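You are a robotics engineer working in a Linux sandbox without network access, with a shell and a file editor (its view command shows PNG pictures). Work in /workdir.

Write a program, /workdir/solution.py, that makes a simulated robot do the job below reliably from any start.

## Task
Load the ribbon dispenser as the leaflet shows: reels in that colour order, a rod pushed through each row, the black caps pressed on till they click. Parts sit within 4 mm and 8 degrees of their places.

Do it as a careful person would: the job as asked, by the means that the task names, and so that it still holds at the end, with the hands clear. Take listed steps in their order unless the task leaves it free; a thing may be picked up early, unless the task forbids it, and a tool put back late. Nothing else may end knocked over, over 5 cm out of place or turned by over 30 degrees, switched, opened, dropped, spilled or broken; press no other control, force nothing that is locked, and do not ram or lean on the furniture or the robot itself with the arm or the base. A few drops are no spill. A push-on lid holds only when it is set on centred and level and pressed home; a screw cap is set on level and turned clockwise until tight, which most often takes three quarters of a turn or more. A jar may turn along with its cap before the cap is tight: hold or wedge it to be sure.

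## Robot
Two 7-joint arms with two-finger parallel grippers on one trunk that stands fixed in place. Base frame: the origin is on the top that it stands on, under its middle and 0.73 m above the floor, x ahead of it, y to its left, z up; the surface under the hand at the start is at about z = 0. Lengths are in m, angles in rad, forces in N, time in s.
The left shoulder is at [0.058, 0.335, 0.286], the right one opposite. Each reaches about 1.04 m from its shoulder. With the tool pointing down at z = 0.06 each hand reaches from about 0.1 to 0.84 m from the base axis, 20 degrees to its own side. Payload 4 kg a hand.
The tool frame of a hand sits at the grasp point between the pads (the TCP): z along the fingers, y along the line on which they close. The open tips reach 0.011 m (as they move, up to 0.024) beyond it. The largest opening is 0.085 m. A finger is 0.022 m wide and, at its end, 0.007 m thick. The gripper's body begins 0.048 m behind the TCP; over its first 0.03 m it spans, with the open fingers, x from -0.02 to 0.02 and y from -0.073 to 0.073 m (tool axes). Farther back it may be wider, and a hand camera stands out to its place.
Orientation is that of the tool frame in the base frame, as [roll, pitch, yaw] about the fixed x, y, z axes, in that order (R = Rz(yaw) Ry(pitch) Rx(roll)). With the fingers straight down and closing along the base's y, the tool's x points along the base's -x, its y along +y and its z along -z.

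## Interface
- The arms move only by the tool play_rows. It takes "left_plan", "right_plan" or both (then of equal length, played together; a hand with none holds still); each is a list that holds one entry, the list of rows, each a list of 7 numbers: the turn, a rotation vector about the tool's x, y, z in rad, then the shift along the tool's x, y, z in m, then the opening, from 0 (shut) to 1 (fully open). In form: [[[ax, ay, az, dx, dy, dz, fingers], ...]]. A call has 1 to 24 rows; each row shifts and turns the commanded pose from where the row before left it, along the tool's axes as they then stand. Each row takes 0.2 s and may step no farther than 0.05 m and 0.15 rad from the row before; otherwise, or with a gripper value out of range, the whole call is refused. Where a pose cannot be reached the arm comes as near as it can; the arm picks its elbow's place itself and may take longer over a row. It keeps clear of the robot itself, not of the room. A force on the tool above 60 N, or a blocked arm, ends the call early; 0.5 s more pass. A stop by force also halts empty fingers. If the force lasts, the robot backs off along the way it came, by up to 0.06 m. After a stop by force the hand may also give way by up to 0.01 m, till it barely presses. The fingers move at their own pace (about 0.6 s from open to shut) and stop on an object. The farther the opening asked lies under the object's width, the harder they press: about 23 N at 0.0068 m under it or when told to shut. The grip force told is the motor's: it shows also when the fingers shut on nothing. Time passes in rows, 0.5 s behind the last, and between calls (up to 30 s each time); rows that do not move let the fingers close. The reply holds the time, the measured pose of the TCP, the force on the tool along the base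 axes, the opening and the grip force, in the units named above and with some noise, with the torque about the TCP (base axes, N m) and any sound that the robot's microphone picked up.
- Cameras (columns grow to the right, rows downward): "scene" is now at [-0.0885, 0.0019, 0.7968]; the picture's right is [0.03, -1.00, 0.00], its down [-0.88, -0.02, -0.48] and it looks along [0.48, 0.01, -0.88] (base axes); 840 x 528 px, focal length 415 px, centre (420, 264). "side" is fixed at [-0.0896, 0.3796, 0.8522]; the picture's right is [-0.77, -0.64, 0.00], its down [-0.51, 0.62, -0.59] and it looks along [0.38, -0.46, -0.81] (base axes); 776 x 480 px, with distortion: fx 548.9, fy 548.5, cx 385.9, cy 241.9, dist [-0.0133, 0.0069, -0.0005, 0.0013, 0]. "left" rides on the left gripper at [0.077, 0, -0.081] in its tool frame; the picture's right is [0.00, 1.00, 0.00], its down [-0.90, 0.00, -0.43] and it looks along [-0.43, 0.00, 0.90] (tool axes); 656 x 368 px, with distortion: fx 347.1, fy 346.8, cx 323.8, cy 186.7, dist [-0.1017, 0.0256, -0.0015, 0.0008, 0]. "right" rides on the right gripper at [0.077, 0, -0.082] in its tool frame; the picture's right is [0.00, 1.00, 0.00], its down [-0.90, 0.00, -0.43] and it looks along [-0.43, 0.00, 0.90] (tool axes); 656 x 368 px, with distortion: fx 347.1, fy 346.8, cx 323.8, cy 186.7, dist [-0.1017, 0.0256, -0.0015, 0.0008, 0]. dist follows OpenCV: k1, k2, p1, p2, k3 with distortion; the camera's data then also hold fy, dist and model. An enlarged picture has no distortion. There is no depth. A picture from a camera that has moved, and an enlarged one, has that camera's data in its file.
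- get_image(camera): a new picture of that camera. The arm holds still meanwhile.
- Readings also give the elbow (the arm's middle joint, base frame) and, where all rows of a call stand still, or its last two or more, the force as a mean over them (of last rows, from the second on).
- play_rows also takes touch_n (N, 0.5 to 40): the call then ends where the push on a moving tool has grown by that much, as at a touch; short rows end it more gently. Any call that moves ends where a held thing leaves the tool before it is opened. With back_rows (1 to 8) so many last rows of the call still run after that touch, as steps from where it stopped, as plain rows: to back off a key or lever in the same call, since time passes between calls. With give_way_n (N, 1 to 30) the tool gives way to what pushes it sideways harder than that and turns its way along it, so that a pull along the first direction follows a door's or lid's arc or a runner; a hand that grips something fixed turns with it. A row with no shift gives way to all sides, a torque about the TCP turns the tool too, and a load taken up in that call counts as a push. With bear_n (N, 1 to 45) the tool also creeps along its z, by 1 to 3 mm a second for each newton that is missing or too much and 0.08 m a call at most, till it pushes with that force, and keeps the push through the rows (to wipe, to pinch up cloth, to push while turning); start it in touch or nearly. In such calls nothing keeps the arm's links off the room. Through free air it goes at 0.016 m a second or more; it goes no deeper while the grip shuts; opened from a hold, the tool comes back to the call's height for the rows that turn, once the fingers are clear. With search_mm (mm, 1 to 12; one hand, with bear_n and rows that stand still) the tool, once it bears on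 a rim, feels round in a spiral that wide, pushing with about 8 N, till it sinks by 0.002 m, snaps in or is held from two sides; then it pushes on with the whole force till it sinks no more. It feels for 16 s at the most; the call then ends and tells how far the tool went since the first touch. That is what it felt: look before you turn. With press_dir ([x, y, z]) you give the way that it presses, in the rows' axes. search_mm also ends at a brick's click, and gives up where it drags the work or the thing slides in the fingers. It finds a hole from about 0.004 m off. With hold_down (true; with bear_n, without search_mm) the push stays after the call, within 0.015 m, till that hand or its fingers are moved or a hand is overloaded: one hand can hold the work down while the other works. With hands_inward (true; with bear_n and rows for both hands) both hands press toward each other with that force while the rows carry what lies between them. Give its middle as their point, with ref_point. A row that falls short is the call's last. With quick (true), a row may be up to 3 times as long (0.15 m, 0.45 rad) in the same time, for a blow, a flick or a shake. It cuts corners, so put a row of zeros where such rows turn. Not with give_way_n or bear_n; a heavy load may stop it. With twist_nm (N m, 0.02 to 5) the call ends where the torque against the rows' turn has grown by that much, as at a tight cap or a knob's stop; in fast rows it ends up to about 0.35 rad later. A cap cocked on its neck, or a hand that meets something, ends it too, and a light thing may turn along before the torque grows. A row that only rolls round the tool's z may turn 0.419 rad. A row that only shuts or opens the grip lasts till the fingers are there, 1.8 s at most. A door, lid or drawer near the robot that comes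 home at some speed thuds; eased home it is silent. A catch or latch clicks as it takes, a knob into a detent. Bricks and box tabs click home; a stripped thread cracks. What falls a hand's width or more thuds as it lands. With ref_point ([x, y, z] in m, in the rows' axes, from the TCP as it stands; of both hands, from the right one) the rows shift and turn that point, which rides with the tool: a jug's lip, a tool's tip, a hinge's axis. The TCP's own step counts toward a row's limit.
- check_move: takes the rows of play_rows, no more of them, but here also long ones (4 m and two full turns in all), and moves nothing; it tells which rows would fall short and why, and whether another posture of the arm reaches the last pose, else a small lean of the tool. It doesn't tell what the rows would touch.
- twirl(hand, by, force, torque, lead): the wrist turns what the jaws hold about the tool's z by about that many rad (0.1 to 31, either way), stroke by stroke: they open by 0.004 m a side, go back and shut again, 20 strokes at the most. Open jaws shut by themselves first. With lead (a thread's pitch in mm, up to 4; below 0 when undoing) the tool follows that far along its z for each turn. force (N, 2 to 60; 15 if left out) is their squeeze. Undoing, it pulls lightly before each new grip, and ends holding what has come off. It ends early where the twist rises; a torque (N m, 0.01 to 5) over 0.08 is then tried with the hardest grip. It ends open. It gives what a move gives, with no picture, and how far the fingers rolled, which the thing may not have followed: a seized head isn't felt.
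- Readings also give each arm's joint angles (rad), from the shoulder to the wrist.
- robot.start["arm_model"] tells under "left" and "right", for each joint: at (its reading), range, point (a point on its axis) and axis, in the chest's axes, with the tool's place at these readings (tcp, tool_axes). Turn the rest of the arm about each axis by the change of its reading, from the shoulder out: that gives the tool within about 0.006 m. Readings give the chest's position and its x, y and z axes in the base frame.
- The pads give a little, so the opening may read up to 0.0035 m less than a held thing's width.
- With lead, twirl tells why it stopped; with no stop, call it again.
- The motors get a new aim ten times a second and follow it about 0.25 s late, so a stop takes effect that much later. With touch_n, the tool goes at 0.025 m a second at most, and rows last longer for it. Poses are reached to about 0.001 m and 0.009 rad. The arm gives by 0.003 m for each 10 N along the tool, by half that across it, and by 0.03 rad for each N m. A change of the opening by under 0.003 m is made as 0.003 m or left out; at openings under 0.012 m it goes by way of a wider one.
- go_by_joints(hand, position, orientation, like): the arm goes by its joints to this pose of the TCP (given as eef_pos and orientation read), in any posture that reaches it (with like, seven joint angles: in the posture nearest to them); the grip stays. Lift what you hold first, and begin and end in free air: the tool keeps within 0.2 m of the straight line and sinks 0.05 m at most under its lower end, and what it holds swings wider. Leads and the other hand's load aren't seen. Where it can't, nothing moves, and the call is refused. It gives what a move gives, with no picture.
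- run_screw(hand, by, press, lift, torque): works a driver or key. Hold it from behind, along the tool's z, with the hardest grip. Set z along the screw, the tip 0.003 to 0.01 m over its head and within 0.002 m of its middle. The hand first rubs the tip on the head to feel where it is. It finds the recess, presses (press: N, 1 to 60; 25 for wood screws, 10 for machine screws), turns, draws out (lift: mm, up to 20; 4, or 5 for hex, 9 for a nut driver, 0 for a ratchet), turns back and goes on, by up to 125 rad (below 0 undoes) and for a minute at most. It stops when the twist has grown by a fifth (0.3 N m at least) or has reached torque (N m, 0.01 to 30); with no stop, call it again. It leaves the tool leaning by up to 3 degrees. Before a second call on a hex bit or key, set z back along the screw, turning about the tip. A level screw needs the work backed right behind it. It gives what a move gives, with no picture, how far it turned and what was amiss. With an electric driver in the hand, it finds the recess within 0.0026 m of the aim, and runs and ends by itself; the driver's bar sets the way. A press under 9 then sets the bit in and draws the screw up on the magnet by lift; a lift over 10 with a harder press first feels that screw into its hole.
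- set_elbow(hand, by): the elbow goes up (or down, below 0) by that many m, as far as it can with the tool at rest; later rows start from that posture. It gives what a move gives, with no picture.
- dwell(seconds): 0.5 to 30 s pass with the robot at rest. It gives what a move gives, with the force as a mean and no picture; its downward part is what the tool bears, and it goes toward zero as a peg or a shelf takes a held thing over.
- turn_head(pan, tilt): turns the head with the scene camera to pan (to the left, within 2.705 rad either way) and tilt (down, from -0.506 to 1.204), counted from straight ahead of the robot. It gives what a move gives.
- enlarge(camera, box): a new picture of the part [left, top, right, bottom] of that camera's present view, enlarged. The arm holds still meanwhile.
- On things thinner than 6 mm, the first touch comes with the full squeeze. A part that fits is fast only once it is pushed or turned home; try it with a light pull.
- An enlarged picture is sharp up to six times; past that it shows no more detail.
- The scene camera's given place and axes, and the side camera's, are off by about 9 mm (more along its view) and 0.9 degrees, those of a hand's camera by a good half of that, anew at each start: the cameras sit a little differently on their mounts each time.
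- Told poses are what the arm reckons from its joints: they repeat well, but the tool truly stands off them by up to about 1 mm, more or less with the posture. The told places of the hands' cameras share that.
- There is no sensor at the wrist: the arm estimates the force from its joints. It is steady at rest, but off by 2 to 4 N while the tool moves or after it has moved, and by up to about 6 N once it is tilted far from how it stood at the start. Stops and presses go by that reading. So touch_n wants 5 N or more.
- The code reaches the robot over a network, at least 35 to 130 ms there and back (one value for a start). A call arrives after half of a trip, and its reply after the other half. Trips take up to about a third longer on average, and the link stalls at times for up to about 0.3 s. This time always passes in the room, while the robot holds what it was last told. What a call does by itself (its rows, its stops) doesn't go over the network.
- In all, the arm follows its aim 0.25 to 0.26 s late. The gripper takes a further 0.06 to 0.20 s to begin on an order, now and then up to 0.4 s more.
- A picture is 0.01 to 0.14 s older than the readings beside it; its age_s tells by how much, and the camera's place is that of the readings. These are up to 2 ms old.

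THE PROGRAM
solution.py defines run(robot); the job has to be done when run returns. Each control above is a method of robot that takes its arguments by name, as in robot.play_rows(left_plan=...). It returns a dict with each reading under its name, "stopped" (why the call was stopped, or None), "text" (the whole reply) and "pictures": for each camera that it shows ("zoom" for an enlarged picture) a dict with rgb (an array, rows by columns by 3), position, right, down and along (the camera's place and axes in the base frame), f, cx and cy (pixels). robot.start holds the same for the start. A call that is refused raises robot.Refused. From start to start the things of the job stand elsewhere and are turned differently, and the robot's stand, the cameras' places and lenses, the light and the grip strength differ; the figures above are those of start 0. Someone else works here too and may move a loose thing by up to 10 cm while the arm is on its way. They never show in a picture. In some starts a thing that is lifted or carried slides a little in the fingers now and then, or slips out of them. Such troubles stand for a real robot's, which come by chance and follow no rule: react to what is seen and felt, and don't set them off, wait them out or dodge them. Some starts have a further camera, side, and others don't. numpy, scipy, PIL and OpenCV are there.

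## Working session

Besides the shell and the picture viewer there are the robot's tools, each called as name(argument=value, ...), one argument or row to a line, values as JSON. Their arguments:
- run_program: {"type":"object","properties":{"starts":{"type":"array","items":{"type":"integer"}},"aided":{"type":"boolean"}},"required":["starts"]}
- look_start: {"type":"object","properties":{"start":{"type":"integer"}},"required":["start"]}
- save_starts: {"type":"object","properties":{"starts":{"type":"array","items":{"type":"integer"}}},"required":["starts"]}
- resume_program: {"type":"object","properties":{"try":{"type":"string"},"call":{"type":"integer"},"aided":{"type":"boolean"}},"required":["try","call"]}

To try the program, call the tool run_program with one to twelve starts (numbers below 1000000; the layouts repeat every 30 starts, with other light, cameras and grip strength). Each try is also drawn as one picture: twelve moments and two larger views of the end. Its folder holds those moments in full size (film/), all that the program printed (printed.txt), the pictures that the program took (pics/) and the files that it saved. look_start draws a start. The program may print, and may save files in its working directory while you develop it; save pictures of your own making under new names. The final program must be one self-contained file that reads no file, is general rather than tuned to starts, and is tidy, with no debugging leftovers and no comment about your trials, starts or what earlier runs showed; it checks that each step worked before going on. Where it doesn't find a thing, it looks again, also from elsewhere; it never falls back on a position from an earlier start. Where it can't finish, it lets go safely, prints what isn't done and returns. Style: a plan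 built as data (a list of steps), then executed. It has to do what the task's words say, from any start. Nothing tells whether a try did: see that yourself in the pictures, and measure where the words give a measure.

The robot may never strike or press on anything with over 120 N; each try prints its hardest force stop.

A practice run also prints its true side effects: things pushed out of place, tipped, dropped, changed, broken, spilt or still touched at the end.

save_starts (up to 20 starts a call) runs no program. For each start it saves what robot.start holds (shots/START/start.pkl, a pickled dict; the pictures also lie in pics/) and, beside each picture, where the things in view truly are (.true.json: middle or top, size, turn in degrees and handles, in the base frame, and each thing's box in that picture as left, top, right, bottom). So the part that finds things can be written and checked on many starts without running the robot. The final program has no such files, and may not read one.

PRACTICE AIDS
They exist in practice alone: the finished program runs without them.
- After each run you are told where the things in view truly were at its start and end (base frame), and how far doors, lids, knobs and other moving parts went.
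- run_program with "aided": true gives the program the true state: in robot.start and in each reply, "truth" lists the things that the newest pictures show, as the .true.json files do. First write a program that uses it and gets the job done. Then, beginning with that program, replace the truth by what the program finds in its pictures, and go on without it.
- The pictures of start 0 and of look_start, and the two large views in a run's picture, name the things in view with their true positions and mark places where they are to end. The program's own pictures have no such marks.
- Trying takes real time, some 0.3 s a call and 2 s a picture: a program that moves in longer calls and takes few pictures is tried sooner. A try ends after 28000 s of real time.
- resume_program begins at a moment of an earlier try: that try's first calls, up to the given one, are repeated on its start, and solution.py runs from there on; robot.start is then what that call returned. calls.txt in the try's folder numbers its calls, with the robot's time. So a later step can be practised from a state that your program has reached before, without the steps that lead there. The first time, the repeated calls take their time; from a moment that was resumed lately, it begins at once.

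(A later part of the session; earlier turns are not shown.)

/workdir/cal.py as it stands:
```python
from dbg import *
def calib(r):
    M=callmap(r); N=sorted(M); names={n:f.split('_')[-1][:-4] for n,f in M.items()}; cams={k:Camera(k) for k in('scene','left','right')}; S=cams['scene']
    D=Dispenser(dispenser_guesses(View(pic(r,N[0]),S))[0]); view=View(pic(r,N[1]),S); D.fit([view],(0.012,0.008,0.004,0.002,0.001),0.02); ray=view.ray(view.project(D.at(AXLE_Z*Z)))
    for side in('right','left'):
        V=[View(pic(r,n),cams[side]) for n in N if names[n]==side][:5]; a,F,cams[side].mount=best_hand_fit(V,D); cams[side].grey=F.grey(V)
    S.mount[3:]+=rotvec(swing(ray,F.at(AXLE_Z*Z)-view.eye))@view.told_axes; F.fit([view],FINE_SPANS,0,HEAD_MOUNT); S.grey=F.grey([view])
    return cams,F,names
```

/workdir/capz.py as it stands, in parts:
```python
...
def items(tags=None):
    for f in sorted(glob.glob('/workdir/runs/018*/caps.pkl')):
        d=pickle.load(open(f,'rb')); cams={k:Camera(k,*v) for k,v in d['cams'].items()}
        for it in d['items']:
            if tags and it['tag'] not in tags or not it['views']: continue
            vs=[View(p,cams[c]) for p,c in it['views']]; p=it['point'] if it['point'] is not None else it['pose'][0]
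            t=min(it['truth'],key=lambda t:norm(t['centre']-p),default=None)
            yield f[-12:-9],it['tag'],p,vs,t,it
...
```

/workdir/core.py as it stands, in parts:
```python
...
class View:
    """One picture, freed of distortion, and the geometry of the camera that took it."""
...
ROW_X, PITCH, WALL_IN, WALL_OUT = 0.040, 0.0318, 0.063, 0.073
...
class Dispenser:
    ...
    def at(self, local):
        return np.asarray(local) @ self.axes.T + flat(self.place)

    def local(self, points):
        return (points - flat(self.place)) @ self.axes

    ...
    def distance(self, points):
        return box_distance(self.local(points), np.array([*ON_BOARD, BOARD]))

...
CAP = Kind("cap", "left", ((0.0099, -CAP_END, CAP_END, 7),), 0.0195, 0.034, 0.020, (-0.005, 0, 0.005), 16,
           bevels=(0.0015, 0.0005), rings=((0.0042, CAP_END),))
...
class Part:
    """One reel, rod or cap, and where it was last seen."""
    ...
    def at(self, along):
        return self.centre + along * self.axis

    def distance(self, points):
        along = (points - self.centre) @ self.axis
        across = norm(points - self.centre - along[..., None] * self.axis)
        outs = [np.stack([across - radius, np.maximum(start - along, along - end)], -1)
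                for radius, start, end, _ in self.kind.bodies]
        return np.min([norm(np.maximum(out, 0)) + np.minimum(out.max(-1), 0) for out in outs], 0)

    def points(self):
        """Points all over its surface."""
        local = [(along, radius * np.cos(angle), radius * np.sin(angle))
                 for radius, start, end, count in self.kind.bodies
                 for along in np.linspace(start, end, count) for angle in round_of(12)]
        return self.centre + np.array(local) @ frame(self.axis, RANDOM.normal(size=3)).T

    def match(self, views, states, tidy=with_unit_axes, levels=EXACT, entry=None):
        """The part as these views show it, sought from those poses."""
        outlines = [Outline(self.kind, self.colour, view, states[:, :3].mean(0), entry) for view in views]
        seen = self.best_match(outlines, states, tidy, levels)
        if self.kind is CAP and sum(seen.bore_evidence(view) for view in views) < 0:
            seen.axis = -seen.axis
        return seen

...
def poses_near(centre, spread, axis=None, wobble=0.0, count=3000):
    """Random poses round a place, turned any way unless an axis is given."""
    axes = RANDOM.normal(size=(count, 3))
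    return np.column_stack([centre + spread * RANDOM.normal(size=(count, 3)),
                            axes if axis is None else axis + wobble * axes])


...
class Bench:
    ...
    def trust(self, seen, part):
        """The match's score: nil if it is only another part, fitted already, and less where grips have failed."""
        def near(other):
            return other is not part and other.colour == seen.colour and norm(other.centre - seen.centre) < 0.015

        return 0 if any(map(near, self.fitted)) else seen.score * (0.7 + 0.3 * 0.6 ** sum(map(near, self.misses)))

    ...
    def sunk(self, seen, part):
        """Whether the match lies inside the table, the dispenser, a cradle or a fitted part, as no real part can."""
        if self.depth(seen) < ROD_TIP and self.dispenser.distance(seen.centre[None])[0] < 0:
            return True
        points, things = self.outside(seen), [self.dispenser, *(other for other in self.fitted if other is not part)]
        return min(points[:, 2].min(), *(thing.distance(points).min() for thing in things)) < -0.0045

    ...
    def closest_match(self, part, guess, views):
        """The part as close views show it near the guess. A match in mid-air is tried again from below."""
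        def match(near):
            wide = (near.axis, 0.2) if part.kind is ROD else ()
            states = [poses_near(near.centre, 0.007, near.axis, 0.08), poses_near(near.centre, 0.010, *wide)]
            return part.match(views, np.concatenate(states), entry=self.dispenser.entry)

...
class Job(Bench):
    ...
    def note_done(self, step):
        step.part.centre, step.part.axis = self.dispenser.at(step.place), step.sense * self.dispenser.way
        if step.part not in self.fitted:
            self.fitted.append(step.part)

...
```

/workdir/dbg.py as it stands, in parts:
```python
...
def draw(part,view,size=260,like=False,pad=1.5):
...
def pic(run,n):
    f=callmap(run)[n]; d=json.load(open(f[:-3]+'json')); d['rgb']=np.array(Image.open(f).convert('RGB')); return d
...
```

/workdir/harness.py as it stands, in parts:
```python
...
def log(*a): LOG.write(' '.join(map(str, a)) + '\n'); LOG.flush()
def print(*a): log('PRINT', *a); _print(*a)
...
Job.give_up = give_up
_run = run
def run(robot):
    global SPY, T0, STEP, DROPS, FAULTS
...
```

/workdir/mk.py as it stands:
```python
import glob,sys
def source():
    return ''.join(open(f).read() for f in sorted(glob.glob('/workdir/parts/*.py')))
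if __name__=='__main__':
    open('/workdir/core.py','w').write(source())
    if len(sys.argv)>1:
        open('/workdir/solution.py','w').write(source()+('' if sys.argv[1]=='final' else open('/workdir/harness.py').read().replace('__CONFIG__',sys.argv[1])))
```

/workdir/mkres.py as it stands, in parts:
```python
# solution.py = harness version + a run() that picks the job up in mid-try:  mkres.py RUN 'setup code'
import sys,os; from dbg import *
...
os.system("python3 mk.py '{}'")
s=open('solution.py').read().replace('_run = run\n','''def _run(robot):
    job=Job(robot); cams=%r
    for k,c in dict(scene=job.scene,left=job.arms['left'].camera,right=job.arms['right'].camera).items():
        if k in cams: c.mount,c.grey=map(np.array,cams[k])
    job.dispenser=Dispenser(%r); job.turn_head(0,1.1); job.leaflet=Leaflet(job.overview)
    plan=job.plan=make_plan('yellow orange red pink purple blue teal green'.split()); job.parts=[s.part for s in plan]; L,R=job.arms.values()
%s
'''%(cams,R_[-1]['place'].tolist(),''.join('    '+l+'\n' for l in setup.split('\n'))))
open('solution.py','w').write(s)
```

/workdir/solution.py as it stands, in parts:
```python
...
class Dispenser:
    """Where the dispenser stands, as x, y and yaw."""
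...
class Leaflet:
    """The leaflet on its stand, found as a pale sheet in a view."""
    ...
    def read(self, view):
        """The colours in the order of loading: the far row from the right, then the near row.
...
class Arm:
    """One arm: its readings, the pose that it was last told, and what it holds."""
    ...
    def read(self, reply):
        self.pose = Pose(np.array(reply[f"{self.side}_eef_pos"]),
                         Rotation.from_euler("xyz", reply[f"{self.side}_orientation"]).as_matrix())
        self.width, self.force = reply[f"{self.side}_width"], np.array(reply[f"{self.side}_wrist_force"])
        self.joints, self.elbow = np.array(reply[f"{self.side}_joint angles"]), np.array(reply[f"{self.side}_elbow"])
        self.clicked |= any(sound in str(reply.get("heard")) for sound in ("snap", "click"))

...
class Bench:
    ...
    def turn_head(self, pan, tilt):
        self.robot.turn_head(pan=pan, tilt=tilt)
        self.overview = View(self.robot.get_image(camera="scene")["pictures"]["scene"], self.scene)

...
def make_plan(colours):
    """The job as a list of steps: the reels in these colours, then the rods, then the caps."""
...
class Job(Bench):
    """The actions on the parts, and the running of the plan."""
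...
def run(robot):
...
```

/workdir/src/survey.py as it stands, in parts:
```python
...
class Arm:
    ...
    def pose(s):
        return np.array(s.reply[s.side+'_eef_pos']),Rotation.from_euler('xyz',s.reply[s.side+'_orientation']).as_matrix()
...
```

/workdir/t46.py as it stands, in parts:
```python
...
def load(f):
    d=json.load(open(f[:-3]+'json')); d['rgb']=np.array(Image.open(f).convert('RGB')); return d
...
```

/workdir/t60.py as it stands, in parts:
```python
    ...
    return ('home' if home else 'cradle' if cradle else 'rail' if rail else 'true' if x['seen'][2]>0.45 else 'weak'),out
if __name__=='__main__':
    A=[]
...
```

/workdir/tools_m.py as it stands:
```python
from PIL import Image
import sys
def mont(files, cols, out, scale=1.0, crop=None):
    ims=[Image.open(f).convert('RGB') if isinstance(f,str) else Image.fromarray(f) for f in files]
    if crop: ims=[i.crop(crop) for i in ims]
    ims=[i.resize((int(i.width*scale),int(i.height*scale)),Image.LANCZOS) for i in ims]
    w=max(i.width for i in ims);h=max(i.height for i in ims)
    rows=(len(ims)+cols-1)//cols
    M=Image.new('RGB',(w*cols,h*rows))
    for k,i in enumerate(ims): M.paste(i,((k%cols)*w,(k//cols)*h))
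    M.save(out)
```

```bash
cd /workdir && cat > mkres2.py <<'EOF'
# solution.py = harness version + a run() that picks the job up in mid-try, with the calibration in cSTART.pkl:  mkres2.py START 'setup code' [extra file]
import sys,os; from dbg import *
start,setup=sys.argv[1:3]; C,F=pickle.load(open(f'c{start}.pkl','rb')); cams={k:(c.mount.tolist(),np.array(c.grey).tolist()) for k,c in C.items()}
os.system("python3 mk.py '%s'"%os.environ.get('CFG','{}'))
s=open('solution.py').read().replace('_run = run\n',(open(sys.argv[3]).read() if len(sys.argv)>3 else '')+'''def _run(robot):
    job=Job(robot); cams=%r
    for k,c in dict(scene=job.scene,left=job.arms['left'].camera,right=job.arms['right'].camera).items():
        if k in cams: c.mount,c.grey=map(np.array,cams[k])
    job.dispenser=Dispenser(%r); job.turn_head(0,1.1); job.leaflet=Leaflet(job.overview)
    plan=job.plan=make_plan('yellow orange red pink purple blue teal green'.split()); job.parts=[s.part for s in plan]; L,R=job.arms.values()
%s
'''%(cams,F.place.tolist(),''.join('    '+l+'\n' for l in setup.split('\n'))))
open('solution.py','w').write(s)
EOF
cat > x1.py <<'EOF'
_arr2 = Arm.arrived
def arr2(s, reply, goal, free):
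    r = _arr2(s, reply, goal, free); f = lambda k: np.array(reply[k + '_eef_pos']) * 1000
    log('      arr', SPY.n, s.side, 'off', (s.pose.p - goal.p) * 1000, 'L', f('left'), 'R', f('right'), 'F', np.array(reply['left_wrist_force']), np.array(reply['right_wrist_force']), 'T' if reply['stopped'] else '')
    return r
Arm.arrived = arr2
EOF
python3 mkres2.py 91266 'job.track_dispenser()
for s in plan[:10]: job.note_done(s); s.tries=1
try: job.perform(plan[10]); job.perform(plan[11])
except Trouble as t: print(t)
job.free_hands()' x1.py; tail -3 solution.py | cut -c1-100
```

```text
    except Exception: print(traceback.format_exc()[-900:])
    log('END calls', SPY.n, 't', SPY.t, 'real %.0f' % (_time.time() - T0))
    pickle.dump(RECORDS, open('records.pkl', 'wb'))
```

resume_program(
  try="062_start91266",
  call=303,
  aided=true,
)

```text
start 91266: the program ran to its end; ended at 612 s after 52 calls; force stops 0; side effects: none; picture: runs/063_start91266/film.png
truly, at the start (base frame, m): green ribbon reel middle [0.242, 0.196, 0.036], turned 0.0 degrees; teal ribbon reel middle [0.337, 0.04, 0.036], turned 0.0 degrees; blue ribbon reel middle [0.242, 0.092, 0.036], turned 0.0 degrees; purple ribbon reel middle [0.337, 0.144, 0.036], turned 0.0 degrees; wooden rod middle [0.203, -0.338, 0.027], turned -157.0 degrees; pink ribbon reel middle [0.242, 0.144, 0.036], turned 0.0 degrees; red ribbon reel middle [0.337, 0.196, 0.036], turned 0.0 degrees; orange ribbon reel middle [0.242, 0.04, 0.036], turned 0.0 degrees; yellow ribbon reel middle [0.337, 0.092, 0.036], turned 0.0 degrees; wooden rod middle [0.161, -0.338, 0.027], turned -157.0 degrees; black end cap middle [0.172, 0.004, 0.022], turned 0.0 degrees; black end cap middle [0.172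, 0.059, 0.022], turned 0.0 degrees; ribbon leaflet middle [0.547, -0.096, 0.133], turned -85.0 degrees; ribbon dispenser middle [0.285, -0.12, 0.036], turned -90.0 degrees; ribbon work board middle [0.275, -0.12, 0.013], turned -90.0 degrees
truly, at the end (base frame, m): green ribbon reel middle [0.246, -0.072, 0.042], turned 0.0 degrees; teal ribbon reel middle [0.245, -0.103, 0.042], turned 0.0 degrees; blue ribbon reel middle [0.245, -0.135, 0.042], turned 0.0 degrees; purple ribbon reel middle [0.245, -0.167, 0.042], turned 0.0 degrees; wooden rod middle [0.325, -0.126, 0.041], turned -180.0 degrees; pink ribbon reel middle [0.324, -0.071, 0.042], turned 0.0 degrees; red ribbon reel middle [0.324, -0.103, 0.042], turned 0.0 degrees; orange ribbon reel middle [0.326, -0.135, 0.042], turned 0.0 degrees; yellow ribbon reel middle [0.325, -0.167, 0.042], turned 0.0 degrees; wooden rod middle [0.245, -0.125, 0.041], turned -180.0 degrees; black end cap middle [0.336, -0.026, 0.022], turned -1.0 degrees; black end cap middle [0.172, 0.059, 0.022], turned 0.0 degrees; ribbon dispenser middle [0.285, -0.12, 0.036], turned -90.0 degrees; ribbon leaflet middle [0.547, -0.096, 0.133], turned -85.0 degrees
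the cap didn't click
```

```bash
cd /workdir && cut -c1-200 runs/063_start91266/log.txt | sed -n 1,70p
```

```text
   fit [3] scene 0.56 [ 282.4 -119.2    1.9] ([0.285, -0.119, 0.036], -90.0)
STEP black cap of the far row try 1 call 3 t 529.5 real 2 cpu 1
   sightings [4, 5] black cap 0.51[165  59  28] 0.47[165   4  28] 0.36[ 141 -185   28] 0.36[ 142 -268   28]
   sightings [4, 5] black cap 0.55[165   4  28] 0.52[165  59  28] 0.37[ 141 -186   28] 0.34[320  50  28]
      arr 6 left off [ 0.2 -0.3  0.2] L [226.5 128.7 188.5] R [ 359.7 -400.2  359.8] F [ 0.7 -1.7 -2.9] [0.  0.9 1.1] 
      arr 7 left off [-0.  -0.2 -0.6] L [165.9   5.7 103.6] R [ 359.7 -400.2  359.8] F [ 1.7 -1.8 -2.3] [0.  1.  1.1] 
      arr 10 left off [ 0.5  0.2 -0.1] L [165.    6.1 109.9] R [ 359.7 -400.2  359.8] F [-1.   0.4 -2.5] [0.1 1.  1.1] 
      arr 11 left off [ 0.6  0.4 -0.3] L [164.4   6.3 103.9] R [ 359.7 -400.2  359.8] F [-0.7 -0.2 -2.1] [0.1 1.1 1.2] 
   inspect [9, 13] black cap score 0.55 at [169.6   4.9  20.7] axis [0.0, -1.0, 0.0] err [-2.4  0.9 -1.3] true yaw 0.0 tilt 90
   GRASP black cap axis [1.0, -0.0, -0.0] tilt 0.00 room 6.1
      arr 14 left off [-0.1  0.  -0.7] L [169.5  10.2  96.2] R [ 359.7 -400.2  359.8] F [ 0.1 -0.2 -1.7] [0.1 1.  1.1] 
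      arr 15 left off [-0.   0.3 -0. ] L [169.6  10.4  71.9] R [ 359.7 -400.2  359.8] F [ 0.6 -1.  -2.2] [0.1 1.1 1. ] 
      arr 16 left off [ 0.4  0.5 -0.1] L [170.   10.4  41.8] R [ 359.7 -400.2  359.8] F [ 0.5 -1.4 -0.9] [0.1 1.  1.2] 
   feel left 16 calls 1 True [ 0.4  0.5 -0.1] F [ 0.5 -1.4 -0.9] w 34.6
      arr 17 left off [ 0.4  0.5 -0.1] L [170.   10.4  41.8] R [ 359.7 -400.2  359.8] F [ 0.6 -1.5 -1. ] [0.1 1.  1.1] 
      arr 18 left off [ 0.3  0.3 -0.2] L [169.9  10.2  71.7] R [ 359.7 -400.2  359.8] F [-0.6 -1.4 -3.3] [0.1 1.2 1.1] 
   fit [19] scene 0.52 [ 282.5 -119.2    1. ] ([0.285, -0.119, 0.036], -90.0)
      arr 20 left off [ 0.4 -0.8  0.4] L [322.6   3.5  62.3] R [ 359.7 -400.2  359.8] F [ 0.1  0.6 -2.4] [0.1 1.1 1.1] 
      arr 21 right off [ 0.1 -0.1 -0.3] L [322.5   3.4  62.7] R [ 322.7 -246.7   97.2] F [-0.1  0.7 -2.1] [-1.5  1.3  1.1] 
      arr 22 right off [ 0.5 -0.2 -0.5] L [322.5   3.4  62.7] R [ 323.1 -246.8   57. ] F [-0.1  0.7 -2.2] [-0.5  2.7  0.2] 
   feel right 22 calls 1 True [ 0.5 -0.2 -0.5] F [-0.5  2.7  0.2] w 0.0
      arr 23 right off [ 0.6 -5.3  0.2] L [322.5   3.4  62.7] R [ 323.2 -234.9   57.7] F [-0.2  0.9 -2.4] [-0.6  0.2  1.5] T
   feel right 23 calls 1 True [ 0.6 -5.3  0.2] F [-0.6  0.2  1.5] w 0.0
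   check_hold [25] black cap score 0.29 at [321.6  -5.6  49.5] axis [0.0, -1.0, -0.03] err [-1.4 -2.6  4.5] true yaw -1.0 tilt 90
      arr 26 left off [ 0.5 -0.6 -0. ] L [322.7  -8.2  54.5] R [ 323.2 -234.9   57.7] F [ 0.6 -0.8 -0.6] [-0.6  0.4  1.3] 
      arr 27 left off [ 0.1  6.7 -0.1] L [322.3 -19.9  54.4] R [ 323.1 -237.3   57.7] F [ 0.  -1.4 -3.7] [-0.4  0.   1.7] T
   feel left 27 calls 1 True [ 0.1  6.7 -0.1] F [ 0.  -1.4 -3.7] w 19.2
      arr 28 left off [ 0.1 -0.2  0.2] L [322.4 -20.1  54.6] R [ 323.2 -237.    57.6] F [-0.9 -3.2 -3.4] [-0.7  1.6  1.6] 
      arr 29 left off [-0.1  0.4  0.8] L [322.2 -19.5 100.2] R [ 323.2 -237.    57.6] F [-0.1 -1.8 -2.6] [-0.7  1.6  1.6] 
      arr 30 left off [-0.2  0.1 -0.5] L [322.    2.7  96.2] R [ 323.2 -237.    57.7] F [-0.6 -0.5  0.1] [-0.8  1.6  1.4] 
      arr 31 left off [ 0.3  0.3 -0.2] L [322.5   2.9  56.5] R [ 323.2 -237.1   57.7] F [ 0.8 -1.  -0.9] [-0.7  1.5  1.5] 
   feel left 31 calls 1 True [ 0.3  0.3 -0.2] F [ 0.8 -1.  -0.9] w 0.0
      arr 32 left off [ 0.3 -0.2  0.1] L [322.5 -17.4  56.8] R [ 323.2 -237.1   57.7] F [-0.7 -0.4 -0.2] [-0.7  1.5  1.6] 
   feel left 32 calls 1 True [ 0.3 -0.2  0.1] F [-0.7 -0.4 -0.2] w 0.0
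   squeeze True False 0.1 -0.9 y -20.1 -234.7
   squeeze True False 1.2 -5.5 y -21.8 -234.5
   squeeze True False 6.3 -13.1 y -22.0 -234.1
   squeeze True False 9.4 -18.8 y -22.1 -234.0
   squeeze True False 14.2 -21.4 y -22.3 -233.9
   squeeze True False 18.5 -24.2 y -22.3 -233.8
   squeeze True False 23.3 -29.0 y -22.5 -233.8
   squeeze True False 26.6 -31.7 y -22.6 -233.7
   squeeze True False 31.6 -34.4 y -22.7 -233.7
   squeeze True False 34.4 -36.7 y -22.8 -233.6
   squeeze True False 36.0 -39.0 y -23.0 -233.6
   squeeze True False -2.6 1.5 y -23.5 -235.3
   squeeze True False -2.2 0.9 y 1.3 -262.1
PRINT the cap didn't click
      arr 46 left off [-0.   0.2  1.1] L [323.6  -0.8 108.4] R [ 324.7 -262.1   59.4] F [ 0.4 -0.3 -2.7] [-1.4  0.8  1.2] 
      arr 47 right off [-0.2 -2.3  0.8] L [323.3  -0.5 107.6] R [ 324.3 -277.9  107.7] F [ 0.4  0.  -2.7] [ 0.   1.9 -0.3] 
      arr 48 left off [ 0.1 -0.1  0.2] L [323.7  -1.  160.2] R [ 324.1 -277.8  107.1] F [-1.3  0.  -3. ] [ 0.   1.9 -0.2] 
      arr 49 left off [ 0.3  0.8 -0. ] L [348.9 275.5 297.5] R [ 324.2 -277.9  107.2] F [-1.5 -1.4 -2.3] [ 0.   2.  -0.3] 
      arr 50 left off [ 0.2 -0.4 -0.3] L [360.2 399.6 359.7] R [ 324.2 -277.9  107.2] F [-1.2 -0.9 -2.5] [ 0.   1.9 -0.2] 
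      arr 51 right off [-0.2 -1.2  0.1] L [360.3 399.2 359.6] R [ 324.2 -277.7  160.1] F [-1.4 -0.8 -2.5] [-0.4  1.9  1.4] 
      arr 52 right off [ 0.3 -1.3  0.1] L [360.2 399.2 359.7] R [ 360.3 -401.3  360.1] F [-1.5 -0.9 -2.4] [-0.4  1.6 -1. ] 
END calls 52 t 611.8 real 69
```

```bash
cd /workdir && nproc && cat > t66.py <<'EOF'
from cal import *
import sys
from multiprocessing import Pool
def one(r):
    try:
        cams,F,names=calib(r); pickle.dump((cams,F),open(f'/workdir/cals/{r}.pkl','wb')); out=[]; N=sorted(names)
        for n in N:
            if names[n]=='left' and names.get(n+1)=='zoom':
                v=View(pic(r,n),cams['left']); e=F.local(v.told_eye)
                if abs(e[2]-.144)<.004 and abs(e[1]-.046)<.006 and v.told_axes[1,2]>.4:
                    z=View(pic(r,n+1),cams['left']); x=np.sign(e[0])*ROW_X
                    c=F.at([x,.118,.042]); s=Part(CAP,'black').match([z],poses_near(c,.003,-Y,.05))
                    out.append((round(float(s.score),2),np.round((F.local(s.centre)-[x,.118,.042])*1000,1).tolist()))
        return r,np.round(F.place*1000,1).tolist(),out
    except Exception as e: return r,repr(e),[]
if __name__=='__main__':
    runs=[f.split('/')[1] for f in sorted(glob.glob('runs/06[012]_*/calls.txt'))]
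    for r,p,o in Pool(4).map(one,runs): print(r[4:],p,*o)
EOF
mkdir -p cals; OMP_NUM_THREADS=1 timeout 570 python3 t66.py
```

```text
2
start61002 [284.5, -19.1, 1.9] (0.57, [-1.0, -0.8, -0.6])
start61167 [284.8, -70.6, -2.9] (0.58, [0.3, -0.8, -0.1]) (0.59, [0.3, -0.5, 0.2])
start71003 [335.3, 31.2, -0.3] (0.57, [0.5, 1.1, -0.4]) (0.57, [-0.4, 0.6, -1.1])
start71036 [334.8, -20.2, -1.9] (0.62, [-0.4, 0.1, 0.1]) (0.62, [-0.8, -0.4, -0.3])
start71069 [283.8, -19.3, -2.3] (0.56, [-1.2, -1.1, 1.5])
start71102 [285.6, -21.4, 0.9] (0.56, [0.4, -0.5, 1.0])
start71135 [335.5, 29.3, 3.0] (0.57, [0.1, 0.1, 0.1]) (0.58, [0.7, -0.5, 0.1])
start71168 [335.8, -69.3, 2.2] (0.59, [0.7, 0.6, 0.1]) (0.6, [1.6, -0.1, -0.5])
start71201 [285.2, -19.4, -4.0] (0.55, [0.9, -0.7, 0.4])
start71234 [284.8, -19.4, 3.2] (0.58, [-1.2, 0.2, 0.0])
start71267 [285.0, -21.7, -2.5]
start71300 [334.8, 30.9, -3.7] (0.58, [-0.5, 0.3, 0.0]) (0.58, [-0.6, 0.0, -0.5])
start81001 [335.1, 29.2, 1.9] (0.55, [-0.5, 0.3, -1.2]) (0.55, [-1.0, 0.5, 0.4])
start81034 [284.5, -20.1, 4.4] (0.56, [-0.5, -0.2, -0.7])
start81067 [335.3, 29.8, 0.8] (0.57, [-0.0, 0.5, -1.2]) (0.58, [1.2, 0.8, -0.3])
start81100 [336.3, -121.3, 0.2] (0.57, [0.8, -1.3, 0.6]) (0.56, [2.0, -0.4, 0.3])
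start81133 [335.3, -71.1, -2.3] (0.53, [0.3, -0.7, -0.6]) (0.59, [0.3, 0.9, -0.5])
start81166 [284.2, -20.5, 3.4] (0.6, [-1.8, 0.1, -0.1]) (0.61, [-1.4, 0.4, -0.8])
start81199 [285.3, -69.8, 1.3] (0.56, [0.8, 0.6, -0.3]) (0.57, [0.5, 0.2, 0.8])
start81232 [284.3, -21.7, -1.2] (0.54, [0.1, -0.3, 0.6])
start81265 [284.7, -70.1, -0.6] (0.56, [-1.1, -0.8, 0.4]) (0.58, [-0.7, -0.8, 2.9])
start81298 [336.0, -69.7, 0.6] (0.59, [0.8, -0.5, 0.6]) (0.62, [0.5, 1.1, 0.0])
start91002 [283.7, -19.5, -0.2] (0.52, [-1.3, -0.8, 3.2])
start91035 [335.7, -70.5, -1.2] (0.6, [0.2, 0.1, -0.5]) (0.59, [-0.0, -0.9, -0.8])
start91068 [334.2, -70.8, -0.0] (0.62, [-0.8, -1.0, 1.8]) (0.55, [-1.0, -0.4, 1.7])
start91101 [335.0, 29.6, -0.8] (0.57, [0.1, -0.5, -0.4]) (0.61, [-0.0, -0.2, 0.2])
start91134 [285.3, -19.3, 2.1] (0.58, [0.2, -0.4, 0.1])
start91167 [283.5, -69.5, -3.8] (0.55, [-2.5, -0.7, 2.4]) (0.58, [-1.7, -0.1, -0.1])
start91200 [334.3, -72.5, -0.6] (0.62, [-0.4, -0.5, 0.0]) (0.62, [0.6, 0.2, 0.1])
start91233 [336.2, 78.9, 5.3] (0.56, [0.7, 0.8, -0.4]) (0.56, [0.5, 0.4, -1.2])
start91266 [282.8, -119.7, 2.9] (0.53, [-2.7, -1.1, 3.1]) (0.49, [-2.7, -0.7, 5.4]) (0.49, [-2.4, -2.5, 3.8])
start91299 [334.5, -21.2, -3.5] (0.61, [-0.8, 0.0, -1.3])
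```

```bash
cd /workdir && cat > t67.py <<'EOF'
from dbg import *
r='062_start91266'; cams,F=pickle.load(open('c91266.pkl','rb'))
B=object.__new__(Job); B.dispenser=Dispenser([.2829,-.1194,.007]); B.leaflet=None; B.misses=[]; B.fitted=[]
plan=make_plan('yellow orange red pink purple blue teal green'.split()); B.parts=[s.part for s in plan]
for s in plan[:11]: B.note_done(s)
cap=plan[11].part; ims=[]
for ns in ((478,484),(488,492),(521,525)):
    V=[View(pic(r,n),cams['left']) for n in ns]
    for z in (.022,.042):
        g=Part(CAP,'black',np.array([.240,-.030,z]),-Y); s=B.closest_match(cap,g,V)
        print(ns,'%.2f'%s.score,s.centre*1000,s.axis,'trust %.2f'%B.trust(s,cap),'sunk',B.sunk(s,cap),B.dispenser.distance(s.points()).min()*1000)
    ims+=[draw(s,v,300) for v in V]+[draw(s,v,300,True) for v in V]
mont(ims,4,'v.png',1)
EOF
python3 t67.py
```

```text
(478, 484) 0.37 [240.7 -29.7  20.5] [ 0.1 -1.  -0. ] trust 0.37 sunk False -1.6156362995190208
(478, 484) 0.38 [240.7 -29.6  20.6] [ 0.1 -1.  -0.1] trust 0.38 sunk False -1.665387417635925
(488, 492) 0.25 [236.4 -56.6  10.1] [0.1 1.  0.2] trust 0.25 sunk True -13.4906609228398
(488, 492) 0.28 [235.6 -67.7  34. ] [-0.   1.   0.2] trust 0.28 sunk True -0.10720763837365754
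(521, 525) 0.00 [240.6 -32.3  27.3] [-0.  -1.   0.1] trust 0.00 sunk False 3.0338653096603276
(521, 525) 0.00 [231.5 -23.9  33.2] [-0.1  1.   0. ] trust 0.00 sunk False 5.289403176896325
```

View /workdir/v.png

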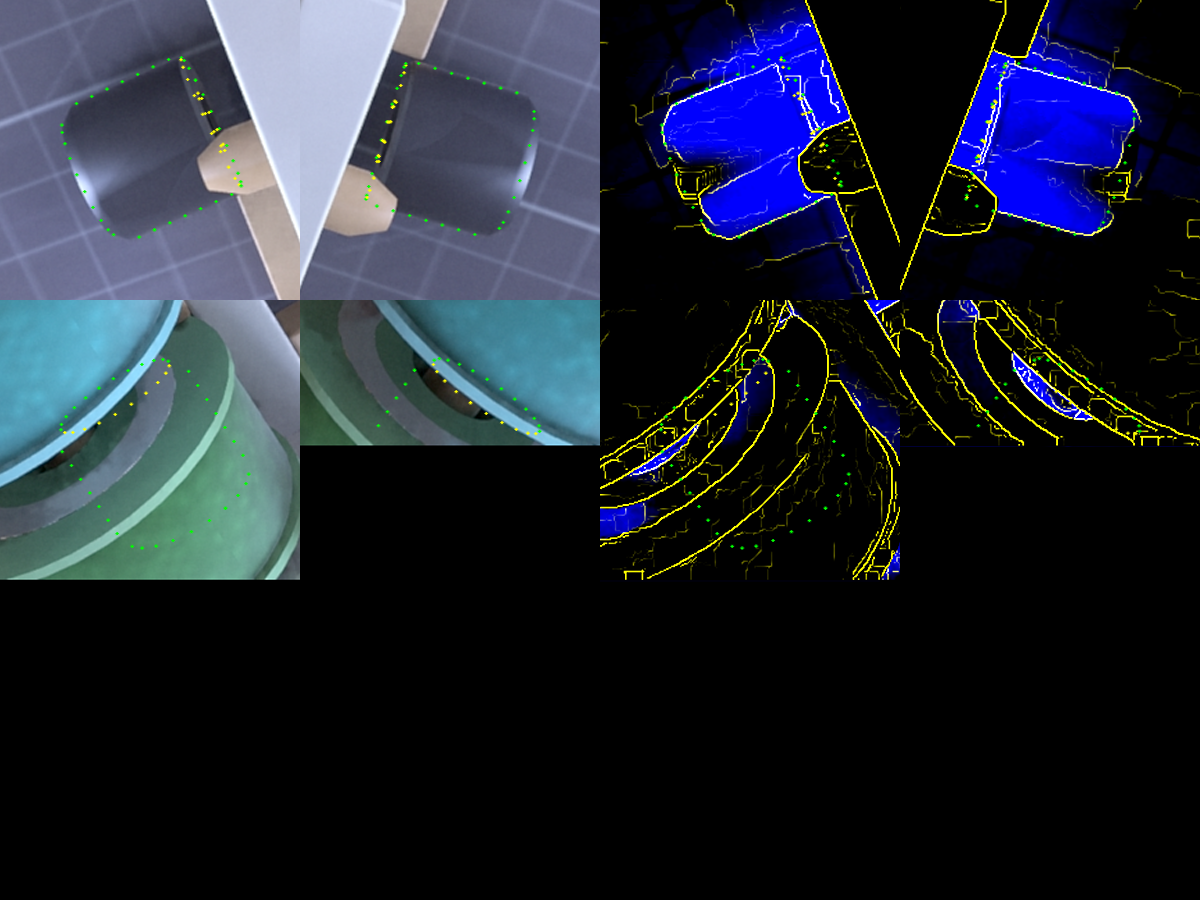

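```bash
cd /workdir && cat > solution.py <<'EOF'
def run(robot):
    robot.play_rows(left_plan=[[[0]*7]*4], right_plan=[[[0]*7]*4])
    import pickle
    out={}
    for side in ("left","right"):
        r=robot.get_image(camera=side); out[side]=(r["pictures"][side], r[side+"_eef_pos"], r[side+"_orientation"], r[side+"_width"])
    pickle.dump(out,open("shut.pkl","wb"))
EOF
```

```text
(no output)
```

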